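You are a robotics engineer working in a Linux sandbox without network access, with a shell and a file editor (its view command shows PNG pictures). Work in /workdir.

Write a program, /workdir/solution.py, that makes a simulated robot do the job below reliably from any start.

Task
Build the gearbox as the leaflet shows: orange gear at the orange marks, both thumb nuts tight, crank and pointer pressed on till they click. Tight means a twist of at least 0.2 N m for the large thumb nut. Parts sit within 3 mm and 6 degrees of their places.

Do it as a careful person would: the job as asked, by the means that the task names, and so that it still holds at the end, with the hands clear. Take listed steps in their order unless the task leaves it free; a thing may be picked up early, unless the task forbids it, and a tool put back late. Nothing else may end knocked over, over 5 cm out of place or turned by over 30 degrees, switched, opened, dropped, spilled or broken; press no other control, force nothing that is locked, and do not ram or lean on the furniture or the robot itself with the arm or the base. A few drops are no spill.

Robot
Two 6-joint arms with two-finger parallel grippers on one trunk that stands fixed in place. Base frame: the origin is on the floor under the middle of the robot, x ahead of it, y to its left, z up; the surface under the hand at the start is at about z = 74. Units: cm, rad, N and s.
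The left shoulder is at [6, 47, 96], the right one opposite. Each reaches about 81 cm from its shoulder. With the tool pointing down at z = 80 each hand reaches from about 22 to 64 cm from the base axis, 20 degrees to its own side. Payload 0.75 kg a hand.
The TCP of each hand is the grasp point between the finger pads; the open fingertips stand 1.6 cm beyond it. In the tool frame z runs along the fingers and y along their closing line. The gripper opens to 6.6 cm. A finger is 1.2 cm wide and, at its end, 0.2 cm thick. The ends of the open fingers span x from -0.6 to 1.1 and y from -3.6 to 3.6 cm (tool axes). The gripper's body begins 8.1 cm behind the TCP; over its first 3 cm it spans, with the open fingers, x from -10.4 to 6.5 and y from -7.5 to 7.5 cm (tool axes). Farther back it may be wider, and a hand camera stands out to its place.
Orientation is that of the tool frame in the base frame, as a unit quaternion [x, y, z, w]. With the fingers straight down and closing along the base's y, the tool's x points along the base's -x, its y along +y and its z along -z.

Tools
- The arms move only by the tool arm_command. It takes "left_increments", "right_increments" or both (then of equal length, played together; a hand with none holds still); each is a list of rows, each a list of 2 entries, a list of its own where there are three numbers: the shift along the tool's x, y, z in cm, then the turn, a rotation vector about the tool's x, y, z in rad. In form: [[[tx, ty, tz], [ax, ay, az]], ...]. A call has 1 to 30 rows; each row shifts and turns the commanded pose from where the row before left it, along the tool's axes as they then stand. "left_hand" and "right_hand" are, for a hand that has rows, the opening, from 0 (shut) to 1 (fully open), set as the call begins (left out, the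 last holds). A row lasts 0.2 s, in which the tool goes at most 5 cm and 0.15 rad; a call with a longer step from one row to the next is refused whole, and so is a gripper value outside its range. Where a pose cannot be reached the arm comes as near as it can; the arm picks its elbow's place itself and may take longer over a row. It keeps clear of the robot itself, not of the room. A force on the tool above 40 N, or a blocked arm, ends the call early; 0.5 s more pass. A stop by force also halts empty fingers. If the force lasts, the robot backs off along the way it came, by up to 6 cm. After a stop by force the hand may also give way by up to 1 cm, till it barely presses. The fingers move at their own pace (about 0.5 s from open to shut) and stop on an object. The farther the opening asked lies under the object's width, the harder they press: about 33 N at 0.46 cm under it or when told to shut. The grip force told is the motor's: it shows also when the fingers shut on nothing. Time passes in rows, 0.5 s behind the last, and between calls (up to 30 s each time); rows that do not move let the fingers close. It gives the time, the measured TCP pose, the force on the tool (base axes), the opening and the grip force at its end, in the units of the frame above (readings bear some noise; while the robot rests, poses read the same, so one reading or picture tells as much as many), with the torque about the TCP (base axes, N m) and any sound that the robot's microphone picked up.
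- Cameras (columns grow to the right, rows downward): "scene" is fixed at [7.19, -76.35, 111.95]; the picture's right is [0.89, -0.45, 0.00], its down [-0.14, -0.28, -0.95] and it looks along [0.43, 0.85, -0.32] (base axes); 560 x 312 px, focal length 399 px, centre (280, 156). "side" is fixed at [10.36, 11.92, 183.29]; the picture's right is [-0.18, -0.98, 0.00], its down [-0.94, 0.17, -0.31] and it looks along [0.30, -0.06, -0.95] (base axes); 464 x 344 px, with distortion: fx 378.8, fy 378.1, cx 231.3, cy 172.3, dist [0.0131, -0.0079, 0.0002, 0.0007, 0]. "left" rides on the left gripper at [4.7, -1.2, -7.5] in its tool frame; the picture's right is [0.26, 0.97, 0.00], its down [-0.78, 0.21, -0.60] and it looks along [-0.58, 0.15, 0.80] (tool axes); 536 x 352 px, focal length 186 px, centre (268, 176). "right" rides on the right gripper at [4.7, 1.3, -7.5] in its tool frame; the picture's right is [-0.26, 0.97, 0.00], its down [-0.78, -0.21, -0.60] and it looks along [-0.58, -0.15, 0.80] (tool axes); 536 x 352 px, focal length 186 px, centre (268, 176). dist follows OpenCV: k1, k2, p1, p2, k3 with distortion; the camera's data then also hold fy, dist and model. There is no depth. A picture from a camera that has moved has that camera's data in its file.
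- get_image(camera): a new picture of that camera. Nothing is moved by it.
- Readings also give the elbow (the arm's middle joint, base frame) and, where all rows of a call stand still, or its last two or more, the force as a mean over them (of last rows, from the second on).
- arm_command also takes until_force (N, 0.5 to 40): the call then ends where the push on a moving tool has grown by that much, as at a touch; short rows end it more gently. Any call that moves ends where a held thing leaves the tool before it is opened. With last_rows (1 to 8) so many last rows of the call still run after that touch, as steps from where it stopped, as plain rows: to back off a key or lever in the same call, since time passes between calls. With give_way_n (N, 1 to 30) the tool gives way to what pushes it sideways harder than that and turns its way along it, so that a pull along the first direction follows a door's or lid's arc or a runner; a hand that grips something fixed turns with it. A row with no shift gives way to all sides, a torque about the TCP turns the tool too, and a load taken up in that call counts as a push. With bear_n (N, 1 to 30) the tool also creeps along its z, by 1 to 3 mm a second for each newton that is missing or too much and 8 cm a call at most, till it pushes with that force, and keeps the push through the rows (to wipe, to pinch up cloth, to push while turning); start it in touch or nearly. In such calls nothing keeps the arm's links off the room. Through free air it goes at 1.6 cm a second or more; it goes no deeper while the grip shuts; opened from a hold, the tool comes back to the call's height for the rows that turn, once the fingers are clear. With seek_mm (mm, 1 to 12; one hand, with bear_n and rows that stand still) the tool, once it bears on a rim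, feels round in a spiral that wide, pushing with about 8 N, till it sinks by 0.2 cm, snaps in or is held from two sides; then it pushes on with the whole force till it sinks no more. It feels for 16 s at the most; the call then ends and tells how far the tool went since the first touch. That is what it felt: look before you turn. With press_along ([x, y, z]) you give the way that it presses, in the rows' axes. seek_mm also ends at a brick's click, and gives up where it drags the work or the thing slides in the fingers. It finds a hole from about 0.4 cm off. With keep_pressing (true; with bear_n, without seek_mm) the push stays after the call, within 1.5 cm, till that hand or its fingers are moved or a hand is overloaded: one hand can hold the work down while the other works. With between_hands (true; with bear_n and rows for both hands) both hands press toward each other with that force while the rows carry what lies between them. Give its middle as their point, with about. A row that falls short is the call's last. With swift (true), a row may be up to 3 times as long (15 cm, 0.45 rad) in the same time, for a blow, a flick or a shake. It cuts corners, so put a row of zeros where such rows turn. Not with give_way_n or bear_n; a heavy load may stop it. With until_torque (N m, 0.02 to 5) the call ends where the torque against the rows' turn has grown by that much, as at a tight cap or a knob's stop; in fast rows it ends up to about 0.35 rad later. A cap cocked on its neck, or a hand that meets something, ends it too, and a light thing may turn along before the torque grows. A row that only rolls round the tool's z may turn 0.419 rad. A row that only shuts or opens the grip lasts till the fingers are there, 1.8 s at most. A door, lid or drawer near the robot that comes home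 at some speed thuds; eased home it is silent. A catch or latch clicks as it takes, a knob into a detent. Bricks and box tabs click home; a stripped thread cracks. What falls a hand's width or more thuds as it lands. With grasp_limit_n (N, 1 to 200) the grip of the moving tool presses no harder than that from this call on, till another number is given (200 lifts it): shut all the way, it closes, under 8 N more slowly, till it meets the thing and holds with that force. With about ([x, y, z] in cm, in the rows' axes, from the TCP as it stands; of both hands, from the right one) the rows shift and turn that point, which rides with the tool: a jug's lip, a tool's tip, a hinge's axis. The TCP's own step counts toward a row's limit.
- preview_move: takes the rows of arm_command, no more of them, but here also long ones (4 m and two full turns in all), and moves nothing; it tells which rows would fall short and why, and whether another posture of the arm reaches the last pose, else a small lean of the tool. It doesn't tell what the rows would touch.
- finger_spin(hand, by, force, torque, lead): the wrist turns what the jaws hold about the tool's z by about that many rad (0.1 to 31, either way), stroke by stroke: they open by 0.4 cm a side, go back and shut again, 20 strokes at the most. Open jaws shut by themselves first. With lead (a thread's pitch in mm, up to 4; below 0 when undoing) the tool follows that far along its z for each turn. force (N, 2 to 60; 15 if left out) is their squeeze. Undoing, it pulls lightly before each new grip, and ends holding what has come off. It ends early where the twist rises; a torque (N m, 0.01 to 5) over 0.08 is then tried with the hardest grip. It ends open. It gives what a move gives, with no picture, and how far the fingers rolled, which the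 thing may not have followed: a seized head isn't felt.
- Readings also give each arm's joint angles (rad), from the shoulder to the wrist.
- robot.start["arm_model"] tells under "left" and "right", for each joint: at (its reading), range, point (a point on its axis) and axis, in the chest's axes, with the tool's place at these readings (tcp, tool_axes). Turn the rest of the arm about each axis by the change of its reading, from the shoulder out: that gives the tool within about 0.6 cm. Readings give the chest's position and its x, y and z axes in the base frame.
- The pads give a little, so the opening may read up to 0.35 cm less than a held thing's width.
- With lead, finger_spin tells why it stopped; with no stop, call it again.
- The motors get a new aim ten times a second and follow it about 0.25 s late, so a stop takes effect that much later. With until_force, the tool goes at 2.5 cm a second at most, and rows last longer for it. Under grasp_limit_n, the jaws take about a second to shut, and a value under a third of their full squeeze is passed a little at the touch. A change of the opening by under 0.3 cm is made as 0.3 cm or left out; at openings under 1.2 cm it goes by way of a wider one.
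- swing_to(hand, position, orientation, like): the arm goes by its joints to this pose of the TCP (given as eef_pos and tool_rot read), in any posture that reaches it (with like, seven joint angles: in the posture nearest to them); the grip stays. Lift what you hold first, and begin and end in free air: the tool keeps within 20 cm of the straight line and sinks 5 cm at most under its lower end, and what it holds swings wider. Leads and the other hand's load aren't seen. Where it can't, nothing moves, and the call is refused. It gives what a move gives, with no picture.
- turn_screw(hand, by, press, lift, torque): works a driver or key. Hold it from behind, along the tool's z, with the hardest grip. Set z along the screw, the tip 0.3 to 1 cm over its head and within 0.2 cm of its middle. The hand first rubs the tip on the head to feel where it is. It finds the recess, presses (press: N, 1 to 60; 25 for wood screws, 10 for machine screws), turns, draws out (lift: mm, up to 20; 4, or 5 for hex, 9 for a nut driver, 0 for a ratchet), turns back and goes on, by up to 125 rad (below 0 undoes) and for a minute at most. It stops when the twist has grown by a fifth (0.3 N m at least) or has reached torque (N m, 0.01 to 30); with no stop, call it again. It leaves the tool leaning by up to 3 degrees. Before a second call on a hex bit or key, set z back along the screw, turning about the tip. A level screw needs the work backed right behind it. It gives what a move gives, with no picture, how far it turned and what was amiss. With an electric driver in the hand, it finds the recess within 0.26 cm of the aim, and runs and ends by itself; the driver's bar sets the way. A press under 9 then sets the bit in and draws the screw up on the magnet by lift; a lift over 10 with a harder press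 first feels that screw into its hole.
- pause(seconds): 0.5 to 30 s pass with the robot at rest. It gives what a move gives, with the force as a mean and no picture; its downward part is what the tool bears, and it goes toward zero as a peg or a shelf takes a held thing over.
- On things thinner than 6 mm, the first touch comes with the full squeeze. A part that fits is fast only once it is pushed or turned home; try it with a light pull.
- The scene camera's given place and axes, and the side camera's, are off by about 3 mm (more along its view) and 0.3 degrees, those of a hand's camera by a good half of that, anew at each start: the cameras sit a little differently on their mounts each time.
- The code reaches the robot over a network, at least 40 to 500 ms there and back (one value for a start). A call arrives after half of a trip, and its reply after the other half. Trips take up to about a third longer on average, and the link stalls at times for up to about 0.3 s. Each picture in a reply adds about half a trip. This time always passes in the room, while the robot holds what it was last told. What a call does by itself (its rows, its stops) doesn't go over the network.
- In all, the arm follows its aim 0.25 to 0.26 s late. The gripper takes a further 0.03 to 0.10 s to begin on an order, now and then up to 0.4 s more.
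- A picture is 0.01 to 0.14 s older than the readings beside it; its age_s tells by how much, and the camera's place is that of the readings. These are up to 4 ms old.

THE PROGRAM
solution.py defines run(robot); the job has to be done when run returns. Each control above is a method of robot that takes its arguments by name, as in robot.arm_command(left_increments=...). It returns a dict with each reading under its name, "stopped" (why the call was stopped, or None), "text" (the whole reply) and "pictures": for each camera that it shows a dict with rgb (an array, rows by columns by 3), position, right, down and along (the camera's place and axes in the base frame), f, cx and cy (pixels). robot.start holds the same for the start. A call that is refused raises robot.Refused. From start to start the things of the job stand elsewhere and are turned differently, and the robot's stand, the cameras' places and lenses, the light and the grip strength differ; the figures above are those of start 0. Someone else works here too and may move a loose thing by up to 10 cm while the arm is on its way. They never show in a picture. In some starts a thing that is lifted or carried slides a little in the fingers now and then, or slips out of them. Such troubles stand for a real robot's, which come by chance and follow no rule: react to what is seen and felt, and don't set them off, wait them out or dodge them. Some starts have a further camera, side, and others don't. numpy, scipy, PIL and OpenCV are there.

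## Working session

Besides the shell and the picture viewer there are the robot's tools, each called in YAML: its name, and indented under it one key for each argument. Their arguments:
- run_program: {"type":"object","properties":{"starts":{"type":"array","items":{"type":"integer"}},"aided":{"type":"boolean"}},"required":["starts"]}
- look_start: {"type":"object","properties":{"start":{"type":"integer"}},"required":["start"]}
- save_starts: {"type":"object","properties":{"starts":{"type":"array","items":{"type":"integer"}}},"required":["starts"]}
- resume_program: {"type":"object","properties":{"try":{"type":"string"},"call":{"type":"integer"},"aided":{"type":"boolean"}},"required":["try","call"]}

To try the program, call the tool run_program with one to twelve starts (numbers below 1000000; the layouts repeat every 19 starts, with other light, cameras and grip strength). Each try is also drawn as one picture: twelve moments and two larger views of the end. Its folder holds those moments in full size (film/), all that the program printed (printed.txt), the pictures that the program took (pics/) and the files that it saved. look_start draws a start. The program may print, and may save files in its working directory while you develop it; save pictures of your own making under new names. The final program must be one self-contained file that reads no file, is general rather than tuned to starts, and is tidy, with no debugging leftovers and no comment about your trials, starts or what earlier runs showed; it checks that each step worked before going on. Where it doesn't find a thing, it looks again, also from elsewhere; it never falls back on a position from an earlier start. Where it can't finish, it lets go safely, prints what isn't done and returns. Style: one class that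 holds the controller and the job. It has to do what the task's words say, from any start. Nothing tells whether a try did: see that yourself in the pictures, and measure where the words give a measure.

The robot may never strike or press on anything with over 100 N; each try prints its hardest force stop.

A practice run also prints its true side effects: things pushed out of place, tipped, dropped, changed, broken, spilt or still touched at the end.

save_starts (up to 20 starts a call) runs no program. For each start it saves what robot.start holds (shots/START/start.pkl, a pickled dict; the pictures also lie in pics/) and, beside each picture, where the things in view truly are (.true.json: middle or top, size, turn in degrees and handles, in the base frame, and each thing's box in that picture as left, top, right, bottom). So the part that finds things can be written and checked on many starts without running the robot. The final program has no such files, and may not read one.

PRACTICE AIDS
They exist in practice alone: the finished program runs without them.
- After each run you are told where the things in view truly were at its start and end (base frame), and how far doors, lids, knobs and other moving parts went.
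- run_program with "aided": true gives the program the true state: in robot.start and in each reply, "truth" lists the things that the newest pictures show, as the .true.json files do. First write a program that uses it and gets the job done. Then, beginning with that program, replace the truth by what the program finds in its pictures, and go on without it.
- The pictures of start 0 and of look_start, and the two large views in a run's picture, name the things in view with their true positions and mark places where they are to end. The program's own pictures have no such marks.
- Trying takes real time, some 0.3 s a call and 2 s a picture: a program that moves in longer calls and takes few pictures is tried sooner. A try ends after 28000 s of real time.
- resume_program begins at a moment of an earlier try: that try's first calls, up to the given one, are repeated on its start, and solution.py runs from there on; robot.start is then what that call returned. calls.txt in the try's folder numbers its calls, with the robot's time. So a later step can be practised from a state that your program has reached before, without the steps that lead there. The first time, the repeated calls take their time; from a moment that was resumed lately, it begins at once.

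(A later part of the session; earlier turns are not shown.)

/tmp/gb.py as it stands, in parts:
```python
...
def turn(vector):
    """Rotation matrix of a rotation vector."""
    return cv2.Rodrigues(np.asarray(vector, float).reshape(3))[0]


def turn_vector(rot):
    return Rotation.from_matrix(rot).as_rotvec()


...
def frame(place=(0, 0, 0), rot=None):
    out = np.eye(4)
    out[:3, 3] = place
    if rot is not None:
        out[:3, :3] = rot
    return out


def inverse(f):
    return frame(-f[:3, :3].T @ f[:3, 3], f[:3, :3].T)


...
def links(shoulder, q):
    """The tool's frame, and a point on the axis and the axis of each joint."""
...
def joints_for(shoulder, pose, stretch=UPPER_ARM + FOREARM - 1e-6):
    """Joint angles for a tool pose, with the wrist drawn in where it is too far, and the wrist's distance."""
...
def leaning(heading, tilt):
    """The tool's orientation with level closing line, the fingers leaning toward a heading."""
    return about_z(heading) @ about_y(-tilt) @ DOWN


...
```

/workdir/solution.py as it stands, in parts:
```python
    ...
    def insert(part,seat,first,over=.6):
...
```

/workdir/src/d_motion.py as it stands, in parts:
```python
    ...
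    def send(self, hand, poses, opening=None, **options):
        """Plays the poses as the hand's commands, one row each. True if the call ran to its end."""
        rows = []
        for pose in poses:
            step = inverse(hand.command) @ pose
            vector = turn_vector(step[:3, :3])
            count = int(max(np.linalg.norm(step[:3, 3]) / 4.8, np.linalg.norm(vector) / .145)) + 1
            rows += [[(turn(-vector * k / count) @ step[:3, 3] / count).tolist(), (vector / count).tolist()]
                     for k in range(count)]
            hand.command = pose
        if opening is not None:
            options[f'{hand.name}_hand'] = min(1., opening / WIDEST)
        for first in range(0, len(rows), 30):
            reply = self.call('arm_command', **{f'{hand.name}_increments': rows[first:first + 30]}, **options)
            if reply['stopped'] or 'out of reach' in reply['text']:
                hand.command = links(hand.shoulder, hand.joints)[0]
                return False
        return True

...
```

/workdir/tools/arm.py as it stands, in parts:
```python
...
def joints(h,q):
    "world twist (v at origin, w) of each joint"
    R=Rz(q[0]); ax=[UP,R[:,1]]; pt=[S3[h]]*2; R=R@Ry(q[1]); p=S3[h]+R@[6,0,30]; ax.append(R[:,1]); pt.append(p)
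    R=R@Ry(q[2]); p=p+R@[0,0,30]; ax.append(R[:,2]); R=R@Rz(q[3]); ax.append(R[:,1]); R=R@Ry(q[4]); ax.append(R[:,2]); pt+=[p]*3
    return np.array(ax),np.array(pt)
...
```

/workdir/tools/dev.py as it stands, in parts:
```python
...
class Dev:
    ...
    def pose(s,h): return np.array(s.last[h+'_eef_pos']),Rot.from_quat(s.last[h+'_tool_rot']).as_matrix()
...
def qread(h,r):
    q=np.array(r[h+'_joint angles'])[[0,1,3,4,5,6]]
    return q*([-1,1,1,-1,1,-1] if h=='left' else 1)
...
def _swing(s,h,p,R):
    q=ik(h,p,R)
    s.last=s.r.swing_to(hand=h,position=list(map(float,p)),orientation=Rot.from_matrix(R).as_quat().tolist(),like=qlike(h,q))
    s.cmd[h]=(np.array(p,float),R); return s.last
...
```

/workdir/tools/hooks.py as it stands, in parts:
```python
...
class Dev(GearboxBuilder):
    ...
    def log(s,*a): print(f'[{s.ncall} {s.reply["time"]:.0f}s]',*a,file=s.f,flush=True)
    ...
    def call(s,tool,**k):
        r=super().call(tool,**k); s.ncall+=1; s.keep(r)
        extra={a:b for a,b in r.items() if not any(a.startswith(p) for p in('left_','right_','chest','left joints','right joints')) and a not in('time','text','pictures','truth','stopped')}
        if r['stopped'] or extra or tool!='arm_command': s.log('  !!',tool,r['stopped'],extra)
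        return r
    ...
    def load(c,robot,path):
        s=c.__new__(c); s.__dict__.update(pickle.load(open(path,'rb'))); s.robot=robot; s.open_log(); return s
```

View /workdir/view/a.png

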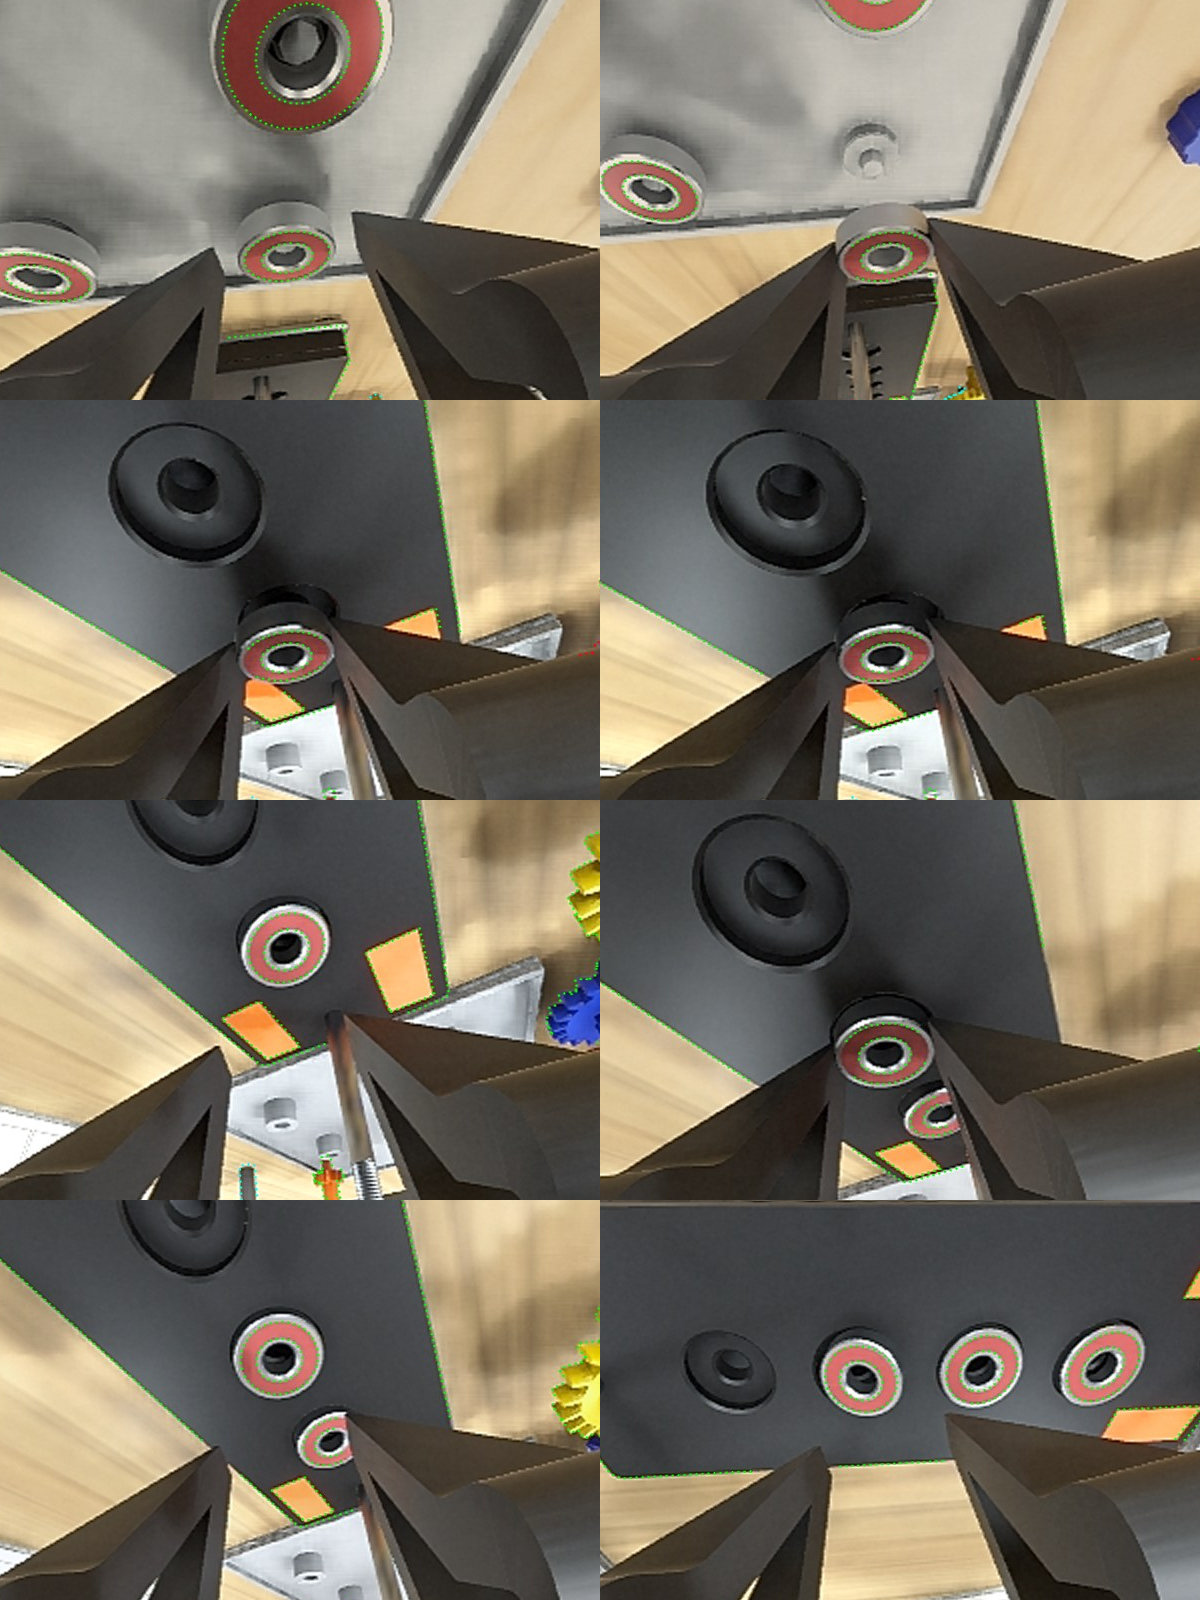

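```bash
cd /workdir/runs/007_start5 && sed -n 30,42p calls.txt | cut -c1-300; cd /workdir; cat > /tmp/a.py <<'E'
import sys; sys.path.insert(0,'/workdir/tools')
from hooks import *
for run in ('007_start5','007_start9'):
    d=pickle.load(open(f'/workdir/runs/{run}/sleeves.pkl','rb'))
    for h in d['hands']: print(h.name,'fric',h.friction*1e3,'bias',h.bias*1e3,'err',h.error*1e3)
    if run.endswith('5'):
      for m in d['moves'][9:48]:
        p=m['path']; way=np.sign(p[-1]-(p[-2] if len(p)>1 else m['q0']))
        print(m['hand'][0],m['q'].round(2),'move',((m['q']-m['q0'])*1e3).round(0),'q-cmd',((m['q']-m['cmd'])*1e3).round(0),m['learn'])
E
python /tmp/a.py
```

```text
30 59.0 s get_image
31 65.7 s arm_command
32 66.5 s arm_command
33 66.5 s get_image
34 68.2 s arm_command
35 68.2 s get_image
36 69.5 s arm_command
37 69.6 s get_image
38 70.8 s arm_command
39 70.9 s get_image
40 72.7 s arm_command
41 72.8 s get_image
42 73.8 s arm_command
left fric [ 3.365 13.961  3.722  2.262  4.151  4.314] bias [  2.91  -11.94   -6.406 -17.879  -1.443   9.976] err [ 10.61  -12.174  13.82  -48.293 -15.794 -34.584   0.205  -0.083   0.032   0.803  -0.218  -0.559]
right fric [ 3.931 13.468  7.89   2.5    4.826  4.123] bias [ -1.24   -8.763 -10.226 -11.272   2.379   2.992] err [  6.793  17.777 -31.024 -49.586  52.954 -71.132  -1.14    0.119  -0.086   2.749  -1.164  -0.064]
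r [ 0.12 -0.38  2.22  0.05  1.26  0.06] move [ -660. -1129.  1253.  -106.    34.   623.] q-cmd [ 8. -2.  0.  6. -3. -5.] True
r [ 0.43  0.57  1.69  0.72  0.83 -1.71] move [  307.   951.  -536.   661.  -425. -1762.] q-cmd [-4. -8. -6. -3. -1.  2.] True
r [ 0.42  0.61  1.71  0.75  0.78 -1.75] move [ -4.  43.  19.  30. -51. -47.] q-cmd [ 4. -5. -7. -0. -4. -2.] True
r [ 0.42  0.64  1.71  0.76  0.76 -1.78] move [  0.  27.   2.  14. -20. -26.] q-cmd [-6. -6. -8. -3. -3. -0.] True
r [ 0.42  0.66  1.71  0.76  0.75 -1.79] move [  3.  21.   2.   4. -12.  -9.] q-cmd [ -4.  -5.  -8. -11.  -1.   7.] True
r [ 0.43  0.59  1.71  0.73  0.79 -1.73] move [  2. -64.   2. -33.  42.  55.] q-cmd [-3. 19. -6. -2. -4.  1.] True
r [ 0.86  1.06  0.75  0.31  0.85 -0.47] move [ 433.  461. -958. -420.   55. 1257.] q-cmd [ -2.  15. -34. -17.  24.   4.] True
r [ 0.86  1.07  0.78  0.3   0.82 -0.47] move [  0.  11.  24.  -7. -29.   7.] q-cmd [ -7.  11. -23. -20.  18.   3.] True
r [ 0.86  1.07  0.78  0.3   0.8  -0.47] move [  4.   3.   6.  -6. -21.   2.] q-cmd [ -6.  37. -35. -28.  24.  16.] True
r [ 0.86  1.07  0.8   0.3   0.78 -0.48] move [  0.   2.  16.   6. -19. -11.] q-cmd [ -7.  40. -27. -22.  21.  10.] True
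r [ 0.86  1.07  0.81  0.31  0.76 -0.48] move [ -0.   3.  10.   6. -23.  -8.] q-cmd [ -7.  -5. -17. -21.  18.   9.] False
r [ 0.86  1.07  0.81  0.31  0.75 -0.49] move [ 0. -0.  2.  2. -8. -1.] q-cmd [ -7.  -5. -15. -19.  10.   8.] False
r [ 0.87  1.03  0.8   0.29  0.81 -0.47] move [ -0. -50. -12. -19.  57.  17.] q-cmd [ -6.  35.   1. -13.   5.  -4.] True
r [ 0.69  0.43  1.92 -0.48  0.61  1.49] move [-175. -597. 1126. -772. -199. 1956.] q-cmd [ -0. -10.  -7.   0.   6.  -6.] True
r [ 0.69  0.49  1.91 -0.53  0.57  1.54] move [  4.  54.  -7. -40. -44.  53.] q-cmd [-4. -6.  2. -4.  8. -2.] True
r [ 0.69  0.51  1.92 -0.56  0.53  1.58] move [ -3.  29.   6. -32. -34.  37.] q-cmd [  1.  -7.  -7. -12.   0.   7.] True
r [ 0.69  0.54  1.92 -0.57  0.52  1.59] move [ 1. 21. -4. -9. -9. 12.] q-cmd [-5. -8.  3. -8.  5.  1.] True
r [ 0.69  0.47  1.9  -0.51  0.58  1.52] move [  1. -71.  -5.  50.  52. -62.] q-cmd [ -5.  16.  -0. -10.   1.   7.] True
r [ 0.84  0.98  0.88  0.25  0.9  -0.46] move [  144.   510. -1025.   765.   319. -1985.] q-cmd [ -4.   4. -15. -13.   7.   3.] True
r [ 0.84  0.99  0.89  0.24  0.88 -0.45] move [  4.  17.  15. -17. -15.   8.] q-cmd [ -5.   2.  -8. -17.  12.   4.] True
r [ 0.84  1.    0.88  0.23  0.86 -0.45] move [  1.   8. -12.  -5. -20.   1.] q-cmd [ -6.   1.  -6. -20.   5.   9.] True
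r [ 0.84  1.01  0.89  0.24  0.86 -0.45] move [ 0.  7. 10.  2. -4. -3.] q-cmd [ -6.   1. -10. -20.   5.   8.] True
r [ 0.84  1.02  0.89  0.24  0.86 -0.46] move [-0. 12. -7.  4. -1. -3.] q-cmd [ -6.  -9. -17. -20.  25.   9.] False
r [ 0.84  1.02  0.89  0.24  0.86 -0.46] move [0. 0. 0. 0. 0. 0.] q-cmd [ -6.  -9. -17. -20.  25.   9.] False
r [ 0.84  0.99  0.84  0.23  0.92 -0.44] move [  2. -31. -43. -12.  78.  17.] q-cmd [ -6.  48. -28. -17.  24.   6.] True
r [ 0.54  0.61  1.56  0.12  0.68 -0.16] move [-307. -378.  714. -104. -247.  281.] q-cmd [-4. -5. -6. -8.  1.  5.] True
r [ 0.54  0.65  1.56  0.13  0.64 -0.16] move [  0.  41.   1.   4. -33.  -3.] q-cmd [-9. -3. -4. -9. 13.  6.] True
r [ 0.54  0.68  1.56  0.13  0.62 -0.17] move [  3.  22.  -1.   5. -29.  -6.] q-cmd [ -7.  -5. -11.  -7.  12.   4.] True
r [ 0.54  0.69  1.56  0.14  0.6  -0.17] move [  0.  18.   2.   4. -16.  -3.] q-cmd [-7. -6. -9. -7. 16.  5.] True
r [ 0.54  0.63  1.55  0.14  0.64 -0.17] move [  2. -62.  -4.   1.  49.   4.] q-cmd [-4. 19.  1. -5. -0.  1.] True
r [ 0.91  0.95  0.92 -0.13  1.02  0.81] move [ 366.  314. -636. -268.  379.  977.] q-cmd [ -1.   2. -12.  -8.   7.  -3.] True
r [ 0.9   0.96  0.94 -0.13  0.99  0.82] move [ -3.  16.  22.  -4. -28.  11.] q-cmd [  2.  -0.   0. -11.   2.   1.] True
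r [ 0.9   0.97  0.94 -0.13  0.99  0.82] move [-2.  8. -2.  2. -2. -2.] q-cmd [  3.  -3.  11. -15.  -0.  -1.] True
r [ 0.9   0.98  0.93 -0.13  0.98  0.82] move [ -1.  12. -12.  -1.  -6.   2.] q-cmd [  3.   1.   2. -18.   5.  -0.] True
r [ 0.9   0.99  0.93 -0.13  0.98  0.82] move [-3.  4.  3.  4. -9.  0.] q-cmd [  2. -14.  -9. -13.  16.  -4.] False
r [ 0.9   0.99  0.93 -0.13  0.98  0.82] move [0. 0. 0. 0. 0. 0.] q-cmd [  2. -14.  -9. -13.  16.  -4.] False
r [ 0.9   0.94  0.91 -0.12  1.03  0.81] move [  0. -47. -22.   5.  68. -10.] q-cmd [  5.  30.  -4. -15.  12.   8.] True
r [ 0.31  0.54  1.78  0.77  0.59 -1.4 ] move [ -595.  -400.   866.   889.  -436. -2211.] q-cmd [-2. -6. -5.  1. -1. -4.] True
r [ 0.31  0.58  1.78  0.8   0.57 -1.44] move [  3.  44.  -0.  29. -27. -38.] q-cmd [-7. -5. -0. -5.  8. 10.] True
left fric [ 3.939 16.036  5.255  0.291  0.519  5.171] bias [  2.04  -18.189  -4.216  -4.5    -1.421   1.454] err [ 13.552  -1.398  -5.003 -29.289  20.09  -45.18   -1.507  -0.558  -0.141   4.187   0.42   -9.129]
right fric [ 3.342 12.421  5.005  0.     0.     1.582] bias [ -0.452 -10.008 -11.101 -11.188   8.21    3.293] err [  -4.63     5.096   -6.618   -5.766   19.291 -102.103    0.379    0.012   -0.106   -0.342   -0.082    0.435]
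```

```bash
cd /workdir/runs/007_start9 && grep -v "move\|look\|base in base" log.txt | cut -c1-200
```

```text
[18 49s] PLAN bearing right cost 1.59 tilt 14.999999999999998 [ 43.378 -23.144  74.892]
[30 65s] HELD bearing in base [16.67 -2.53  3.82] axis [-0.014  0.009] | est [ 43.68 -22.95  78.23] | true ([43.7, -22.9, 78.2], 0, [77.8, 78.6])
[30 65s] in hand [0.146 0.001 0.   ] [ 0.014 -0.009] 2.45
[38 78s] ABOVE bearing in base [-5.91  0.34  2.47] axis [ 0.005 -0.012] | est [45.43 -0.28 76.87] | true ([45.5, -0.2, 76.8], 2, [76.3, 77.2])
[40 80s] DOWN bearing in base [-6.31  0.63  2.16] axis [ 0.019 -0.019] | est [45.69  0.13 76.56] | true ([45.7, 0.2, 76.5], 2, [76.0, 77.0])
[45 84s] LEFT bearing in base [-6.39  0.67  2.07] axis [ 0.014 -0.007] | est [45.73  0.21 76.47] | true ([45.7, 0.2, 76.5], 0, [76.1, 76.9])
[45 84s] PLAN bearing right cost 0.58 tilt 8.0 [ 49.634 -23.292  74.882]
[57 102s] HELD bearing in base [17.27  3.53  3.61] axis [0.008 0.005] | est [ 49.79 -23.27  78.01] | true ([49.8, -23.2, 78.0], 1, [77.6, 78.4])
[57 102s] in hand [ 0.007 -0.017 -0.016] [ 0.005 -0.004] 2.45
[66 115s] ABOVE bearing in base [-2.07  0.17  2.53] axis [ 0.003 -0.002] | est [45.45 -4.12 76.94] | true ([45.5, -4.0, 76.9], 0, [76.5, 77.3])
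[68 117s] DOWN bearing in base [-2.11  0.24  2.12] axis [ 0.016 -0.036] | est [45.5  -4.08 76.52] | true ([45.5, -4.0, 76.5], 3, [76.0, 76.9])
[73 122s] LEFT bearing in base [-1.97 -0.    1.85] axis [ 0.046 -0.081] | est [45.25 -4.24 76.25] | true ([45.3, -4.2, 76.2], 7, [75.6, 76.7])
[73 122s] PLAN bearing right cost 0.89 tilt 8.0 [ 43.284 -28.188  74.898]
[85 140s] HELD bearing in base [21.91 -3.09  3.75] axis [ 0.005 -0.009] | est [ 43.37 -28.22  78.16] | true ([43.4, -28.1, 78.2], 1, [77.7, 78.6])
[85 140s] in hand [-0.093 -0.015 -0.096] [ 0.006 -0.001] 2.45
[93 152s] ABOVE bearing in base [1.94 0.09 2.48] axis [ 0.004 -0.004] | est [45.56 -8.11 76.89] | true ([45.6, -8.1, 76.9], 0, [76.5, 77.3])
[95 155s] DOWN bearing in base [1.95 0.15 1.92] axis [ 0.011 -0.005] | est [45.62 -8.13 76.33] | true ([45.6, -8.1, 76.4], 2, [75.9, 76.8])
[100 159s] LEFT bearing in base [2.03 0.06 1.77] axis [ 0.06 -0.05] | est [45.52 -8.24 76.18] | true ([45.5, -8.2, 76.2], 7, [75.6, 76.8])
[100 159s] PLAN bearing right cost 1.98 tilt 14.999999999999998 [ 49.482 -28.325  74.881]
[112 177s] HELD bearing in base [22.32  3.17  3.8 ] axis [-0.001 -0.007] | est [ 49.62 -28.32  78.22] | true ([49.6, -28.2, 78.2], 0, [77.8, 78.6])
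[112 177s] in hand [-0.091 -0.012 -0.062] [ 0.007 -0.001] 2.45
[121 193s] ABOVE bearing in base [6.06 0.07 2.37] axis [ 0.    -0.002] | est [ 45.74 -12.24  76.78] | true ([45.8, -12.2, 76.7], 1, [76.3, 77.1])
[123 195s] DOWN bearing in base [6.01 0.07 2.04] axis [ 0.    -0.004] | est [ 45.74 -12.18  76.45] | true ([45.8, -12.2, 76.4], 1, [76.0, 76.8])
[128 200s] LEFT bearing in base [6.01 0.07 1.97] axis [-0.002 -0.039] | est [ 45.73 -12.18  76.37] | true ([45.8, -12.2, 76.3], 3, [75.8, 76.8])
[128 200s] SAVED bearings
[128 200s] PLAN orange gear left cost 0.6 tilt 14.999999999999998 [55.578 16.993 74.432]
[141 223s] HELD orange gear in base [-22.4   11.18   3.31] axis [ 0.001 -0.009] | est [55.41 16.73 81.94] | true ([55.4, 16.6, 81.8], 0, [77.2, 86.5])
[141 223s] in hand [-0.234  0.086 -0.235] [ 0.008 -0.01 ] 0.82
[149 235s] ABOVE orange gear in base [-5.98 -0.    2.99] axis [-0.    -0.003] | est [45.07 -0.21 81.64] | true ([45.1, -0.2, 81.6], 0, [77.0, 86.3])
[151 238s] ENTER orange gear in base [-5.72  0.24  2.58] axis [-0.034 -0.022] | est [45.23 -0.31 81.23] | true ([45.3, -0.3, 81.2], 2, [76.5, 86.0])
[153 240s] DOWN orange gear in base [-5.13  0.77  2.45] axis [-0.035 -0.028] | est [45.76 -0.86 81.1 ] | true ([45.6, -0.6, 81.2], 7, [76.3, 86.0])
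[158 245s] LEFT orange gear in base [-5.85  0.3   0.67] axis [-0.003 -0.009] | est [45.35 -0.31 79.32] | true ([49.5, -0.6, 78.5], 69, [75.6, 81.5])
[158 245s] PLAN blue gear right cost 0.21 tilt 8.0 [34.298 -2.042 73.944]
[171 268s] HELD blue gear in base [ -4.52 -10.92   2.2 ] axis [-0.008  0.008] | est [34.3  -2.17 80.07] | true ([34.4, -2.2, 80.1], 0, [76.2, 84.0])
[171 268s] in hand [-0.004  0.035  0.056] [ 0.004 -0.009] 0.85
[179 280s] ABOVE blue gear in base [-2.02  0.09  2.71] axis [-0.002 -0.002] | est [45.38 -4.16 80.56] | true ([45.5, -4.1, 80.5], 0, [76.7, 84.4])
[181 282s] ENTER blue gear in base [-2.   -0.04  2.  ] axis [-0.001 -0.   ] | est [45.26 -4.19 79.86] | true ([45.3, -4.2, 79.8], 1, [75.9, 83.7])
[183 285s] DOWN blue gear in base [-2.39  0.33  1.78] axis [ 0.016 -0.011] | est [45.56 -3.85 79.63] | true ([45.5, -4.0, 79.6], 4, [75.5, 83.7])
[188 290s] LEFT blue gear in base [-2.04  0.06  1.08] axis [ 0.022 -0.068] | est [45.09 -4.24 78.92] | true ([45.1, -4.2, 78.9], 4, [74.9, 83.0])
[188 290s] PLAN yellow gear left cost 2.99 tilt 29.000000000000004 [33.102 23.33  74.01 ]
[201 313s] HELD yellow gear in base [-29.95 -10.66   2.57] axis [-0.013 -0.005] | est [33.25 23.25 80.42] | true ([33.4, 23.2, 80.4], 1, [76.5, 84.3])
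[201 313s] in hand [-0.049 -0.018  0.064] [0.014 0.003] 0.82
[210 330s] ABOVE yellow gear in base [2.09 0.05 3.06] axis [-0.001 -0.003] | est [45.53 -8.27 80.91] | true ([45.5, -8.2, 80.8], 1, [76.9, 84.7])
[212 332s] ENTER yellow gear in base [2.06 0.07 1.83] axis [ 0.001 -0.004] | est [45.54 -8.25 79.69] | true ([45.5, -8.2, 79.8], 1, [75.9, 83.7])
[214 335s] DOWN yellow gear in base [2.56 0.38 1.6 ] axis [-0.056 -0.043] | est [45.72 -8.52 79.44] | true ([45.7, -8.4, 79.6], 5, [75.4, 83.7])
[219 339s] LEFT yellow gear in base [2.2  0.06 0.92] axis [ 0.034 -0.031] | est [45.43 -8.52 78.77] | true ([45.4, -8.5, 79.0], 6, [74.8, 83.1])
[219 339s] PLAN green gear left cost 4.38 tilt 42.0 [42.8 40.7 74. ]
[232 358s] HELD green gear in base [-46.71  -0.69   2.29] axis [-0.002  0.008] | est [42.45 40.43 80.91] | true ([42.6, 40.4, 80.9], 1, [76.2, 85.6])
[232 358s] in hand [-0.376 -0.067  0.219] [0.023 0.01 ] 0.85
[241 374s] ABOVE green gear in base [6.14 0.33 3.42] axis [-0.005 -0.013] | est [ 45.95 -12.28  82.07] | true ([46.0, -12.2, 82.1], 1, [77.4, 86.8])
[243 377s] ENTER green gear in base [6.6  0.41 3.23] axis [-0.016 -0.023] | est [ 46.01 -12.69  81.88] | true ([46.0, -12.6, 81.9], 1, [77.2, 86.7])
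[245 380s] DOWN green gear in base [6.88 0.6  2.69] axis [-0.029 -0.025] | est [ 46.2  -12.9   81.34] | true ([46.2, -12.8, 81.4], 1, [76.7, 86.1])
[250 385s] LEFT green gear in base [6.15 0.17 0.68] axis [ 0.001 -0.006] | est [ 45.83 -12.33  79.34] | true ([43.1, -16.7, 79.1], 55, [73.3, 84.9])
[250 385s] SAVED gears
[250 385s] PLAN sleeve left cost 0.12 tilt 8.0 [51.211 28.122 74.432]
[262 402s] HELD sleeve in base [-33.72   7.22   2.97] axis [ 0.002 -0.015] | est [50.87 27.84 79.43] | true ([51.0, 27.8, 79.4], 0, [76.9, 81.9])
[262 402s] in hand [-0.001  0.096  0.044] [-0.012 -0.024] 1.5
[270 413s] ABOVE sleeve in base [-10.2    0.09  10.37] axis [-0.005 -0.009] | est [44.94  4.02 86.86] | true ([45.1, 4.1, 86.8], 0, [84.3, 89.3])
[272 416s] ENTER sleeve in base [-10.26  -0.14   8.95] axis [0.    0.002] | est [44.74  4.05 85.44] | true ([44.9, 4.1, 85.4], 0, [82.9, 87.9])
[274 422s] DOWN sleeve in base [-10.2    0.     2.18] axis [ 0. -0.] | est [44.87  4.   78.67] | true ([45.0, 4.0, 78.6], 0, [76.1, 81.1])
[279 427s] LEFT sleeve in base [-10.18   0.03   1.23] axis [0.042 0.1  ] | est [45.15  3.88 77.7 ] | true ([45.0, 4.0, 78.6], 0, [76.1, 81.1])
[279 427s] NO PLAN sleeve
[279 427s] SAVED sleeves
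```

```bash
cd /workdir && cp solution.py tools/exp_insert.py && cat > solution.py <<'E'
import sys; sys.path.insert(0,'/workdir/tools')
from hooks import *
def run(robot):
    b=Dev(robot); L,R=b.hands; rng=np.random.default_rng(1); out=[]
    def swing(h,pose):
        r=b.call('swing_to',hand=h.name,position=pose[:3,3].tolist(),orientation=Rotation.from_matrix(pose[:3,:3]).as_quat().tolist()); h.command=pose
    r=robot.preview_move(left_increments=[[[0,0,1],[0,0,0]]]); b.log('PREVIEW',r)
    def rows(h,poses):
        o=[]
        for p in poses:
            st=inverse(h.command)@p; o.append([st[:3,3].tolist(),turn_vector(st[:3,:3]).tolist()]); h.command=p
        return o
    posts=[((30,30,90),-.6,0.),((44,20,88),-.6,.15),((46,12,86),-.7,.3),((40,8,84),-.4,.5),((42,36,82),.3,.1)]
    for p,hd,tilt in posts:
        for h,s in((L,1),(R,-1)): swing(h,frame([p[0],p[1]*s,p[2]+4],leaning(hd*s,tilt)))
        q0={h.name:joints_for(h.shoulder,h.command)[0] for h in b.hands}
        off={h.name:np.zeros(6) for h in b.hands}
        for k in range(36):
            n=[1,2,4][k%3]; args={}; rec={}
            for h in b.hands:
                qa=joints_for(h.shoulder,h.command)[0]
                off[h.name]=.6*off[h.name]+rng.normal(size=6)*np.array([.008,.02,.012,.008,.012,.015])*(rng.random()+.3)
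                qb=q0[h.name]+off[h.name]
                path=[qa+(qb-qa)*(i+1)/n for i in range(n)]
                args[h.name+'_increments']=rows(h,[links(h.shoulder,q)[0] for q in path]); rec[h.name]=dict(q0=h.joints.copy(),c0=qa,c=qb)
            t0=b.reply['time']; r=b.call('arm_command',**args)
            for h in b.hands: rec[h.name].update(q=h.joints.copy(),F=h.force,qr=r[h.name+'_joint angles'],T=r[h.name+'_torque'])
            rec.update(n=n,dt=r['time']-t0,post=p,reach='out of reach' in r['text'])
            if k%6==5:
                b.call('pause',seconds=1.5)
                for h in b.hands: rec[h.name].update(q2=h.joints.copy())
            out.append(rec)
    pickle.dump(out,open('id.pkl','wb'))
    # contact semantics
    swing(L,frame([30,44,98],leaning(-.15,0)))
    h=R; home=frame([27,-30,79],leaning(.6,0.))
    def show(tag):
        m=links(h.shoulder,h.joints)[0]
        b.log(tag,'pos',m[:3,3],'q-cmd',((h.joints-joints_for(h.shoulder,h.command)[0])*1e3).round(0),'F',h.force,'\n     ',b.reply['text'][:330].replace('\n',' | '))
    def rel(rs,**o):
        for s in rs: h.command=h.command@frame(s[0],turn(s[1]))
        return b.call('arm_command',right_increments=rs,**o)
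    Z=lambda d,n:[[[0,0,d],[0,0,0]]]*n
    for o in (dict(until_force=4),dict(until_force=10),dict(bear_n=8),dict(bear_n=20),dict(bear_n=8,give_way_n=3),dict(bear_n=10,seek_mm=3),{}):
        swing(h,home); rel(Z(0,3),right_hand=0); show('HOME '+str(o))
        if 'bear_n' in o: rel(Z(.5,6)); show('near'); rel(Z(0,10),**o)
        else: rel(Z(.25,20),**o)
        show('touch'); at=links(h.shoulder,h.joints)[0]
        b.log('PREVIEW',robot.preview_move(right_increments=Z(0,1)))
        rel(Z(0,3)); show('still')
        if o: h.command=at
        rel(Z(-.5,8)); show('up')
        rel(Z(.5,4)); show('down')
E
```

```text
(no output)
```

run_program:
  starts: [5,9]
  aided: true

```text
start 5: the program ran to its end; ended at 355 s after 275 calls; force stops 2, the hardest at 47 N; side effects: none; picture: runs/008_start5/film.png
truly, at the start (base frame, cm): gearbox base middle [46.2, 1.4, 79.0], turned -91.0 degrees; orange gear shaft middle [56.0, 33.6, 79.0], turned 0.0 degrees; blue gear shaft middle [35.6, 18.0, 77.8], turned 173.0 degrees; yellow gear shaft middle [36.1, 9.5, 77.8], turned 166.0 degrees; green gear shaft middle [36.1, 37.8, 78.6], turned -24.0 degrees; red-sealed bearing middle [50.6, -18.6, 75.3], turned -93.0 degrees; red-sealed bearing middle [50.3, -23.5, 75.3], turned -93.0 degrees; red-sealed bearing middle [50.0, -28.5, 75.3], turned -93.0 degrees; red-sealed bearing middle [49.7, -33.5, 75.3], turned -93.0 degrees; red-sealed bearing middle [44.4, -18.2, 75.3], turned -93.0 degrees; red-sealed bearing middle [44.1, -23.2, 75.3], turned -93.0 degrees; red-sealed bearing middle [43.8, -28.2, 75.3], turned -93.0 degrees; red-sealed bearing middle [43.5, -33.2, 75.3], turned -93.0 degrees; bearing bridge middle [56.3, -28.9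, 75.8], turned -93.0 degrees; pillar sleeve middle [64.0, 31.5, 76.5], turned -28.0 degrees; pillar sleeve middle [34.8, -6.4, 76.5], turned 58.0 degrees
truly, at the end (base frame, cm): gearbox base middle [46.2, 1.4, 79.0], turned -91.0 degrees; orange gear shaft middle [56.0, 33.6, 79.0], turned 0.0 degrees; blue gear shaft middle [35.6, 18.0, 77.8], turned 173.0 degrees; yellow gear shaft middle [36.1, 9.5, 77.8], turned 166.0 degrees; green gear shaft middle [31.0, 47.4, 77.0], turned -10.0 degrees; red-sealed bearing middle [50.6, -18.6, 75.3], turned -93.0 degrees; red-sealed bearing middle [50.3, -23.5, 75.3], turned -93.0 degrees; red-sealed bearing middle [50.0, -28.5, 75.3], turned -93.0 degrees; red-sealed bearing middle [49.7, -33.5, 75.3], turned -93.0 degrees; red-sealed bearing middle [44.4, -18.2, 75.3], turned -93.0 degrees; red-sealed bearing middle [44.1, -23.2, 75.3], turned -93.0 degrees; red-sealed bearing middle [43.8, -28.2, 75.3], turned -93.0 degrees; red-sealed bearing middle [43.5, -33.2, 75.3], turned -93.0 degrees; bearing bridge middle [56.3, -28.9, 75.8], turned -93.0 degrees; pillar sleeve middle [64.0, 31.5, 76.5], turned -28.0 degrees; pillar sleeve middle [34.8, -6.4, 76.5], turned 58.0 degrees

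start 9: the program ran to its end; ended at 411 s after 275 calls; force stops 2, the hardest at 54 N; side effects: none; picture: runs/008_start9/film.png
truly, at the start (base frame, cm): gearbox base middle [45.4, -6.2, 79.0], turned -87.0 degrees; orange gear shaft middle [55.5, 16.7, 79.0], turned -62.0 degrees; blue gear shaft middle [34.4, -2.0, 77.8], turned 96.0 degrees; yellow gear shaft middle [33.2, 23.2, 77.8], turned -67.0 degrees; green gear shaft middle [42.8, 40.7, 78.6], turned -139.0 degrees; red-sealed bearing middle [49.6, -23.3, 75.3], turned -92.0 degrees; red-sealed bearing middle [49.4, -28.3, 75.3], turned -92.0 degrees; red-sealed bearing middle [49.3, -33.2, 75.3], turned -92.0 degrees; red-sealed bearing middle [49.2, -38.2, 75.3], turned -92.0 degrees; red-sealed bearing middle [43.4, -23.1, 75.3], turned -92.0 degrees; red-sealed bearing middle [43.2, -28.1, 75.3], turned -92.0 degrees; red-sealed bearing middle [43.1, -33.1, 75.3], turned -92.0 degrees; red-sealed bearing middle [43.0, -38.1, 75.3], turned -92.0 degrees; bearing bridge middle [55.6, -33.4, 75.8], turned -92.0 degrees; pillar sleeve middle [51.2, 28.1, 76.9], turned -70.0 degrees; pillar sleeve middle [51.6, 42.2, 76.5], turned -120.0 degrees
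truly, at the end (base frame, cm): gearbox base middle [45.4, -6.2, 79.0], turned -87.0 degrees; orange gear shaft middle [55.5, 16.7, 79.0], turned -62.0 degrees; blue gear shaft middle [34.4, -2.0, 77.8], turned 96.0 degrees; yellow gear shaft middle [33.2, 23.2, 77.8], turned -67.0 degrees; green gear shaft middle [42.8, 40.7, 78.6], turned -139.0 degrees; red-sealed bearing middle [49.6, -23.3, 75.3], turned -92.0 degrees; red-sealed bearing middle [49.4, -28.3, 75.3], turned -92.0 degrees; red-sealed bearing middle [49.3, -33.2, 75.3], turned -92.0 degrees; red-sealed bearing middle [49.2, -38.2, 75.3], turned -92.0 degrees; red-sealed bearing middle [43.4, -23.1, 75.3], turned -92.0 degrees; red-sealed bearing middle [43.2, -28.1, 75.3], turned -92.0 degrees; red-sealed bearing middle [43.1, -33.1, 75.3], turned -92.0 degrees; red-sealed bearing middle [43.0, -38.1, 75.3], turned -92.0 degrees; bearing bridge middle [55.6, -33.4, 75.8], turned -92.0 degrees; pillar sleeve middle [51.2, 28.1, 76.9], turned -70.0 degrees; pillar sleeve middle [51.6, 42.2, 76.5], turned -120.0 degrees
```

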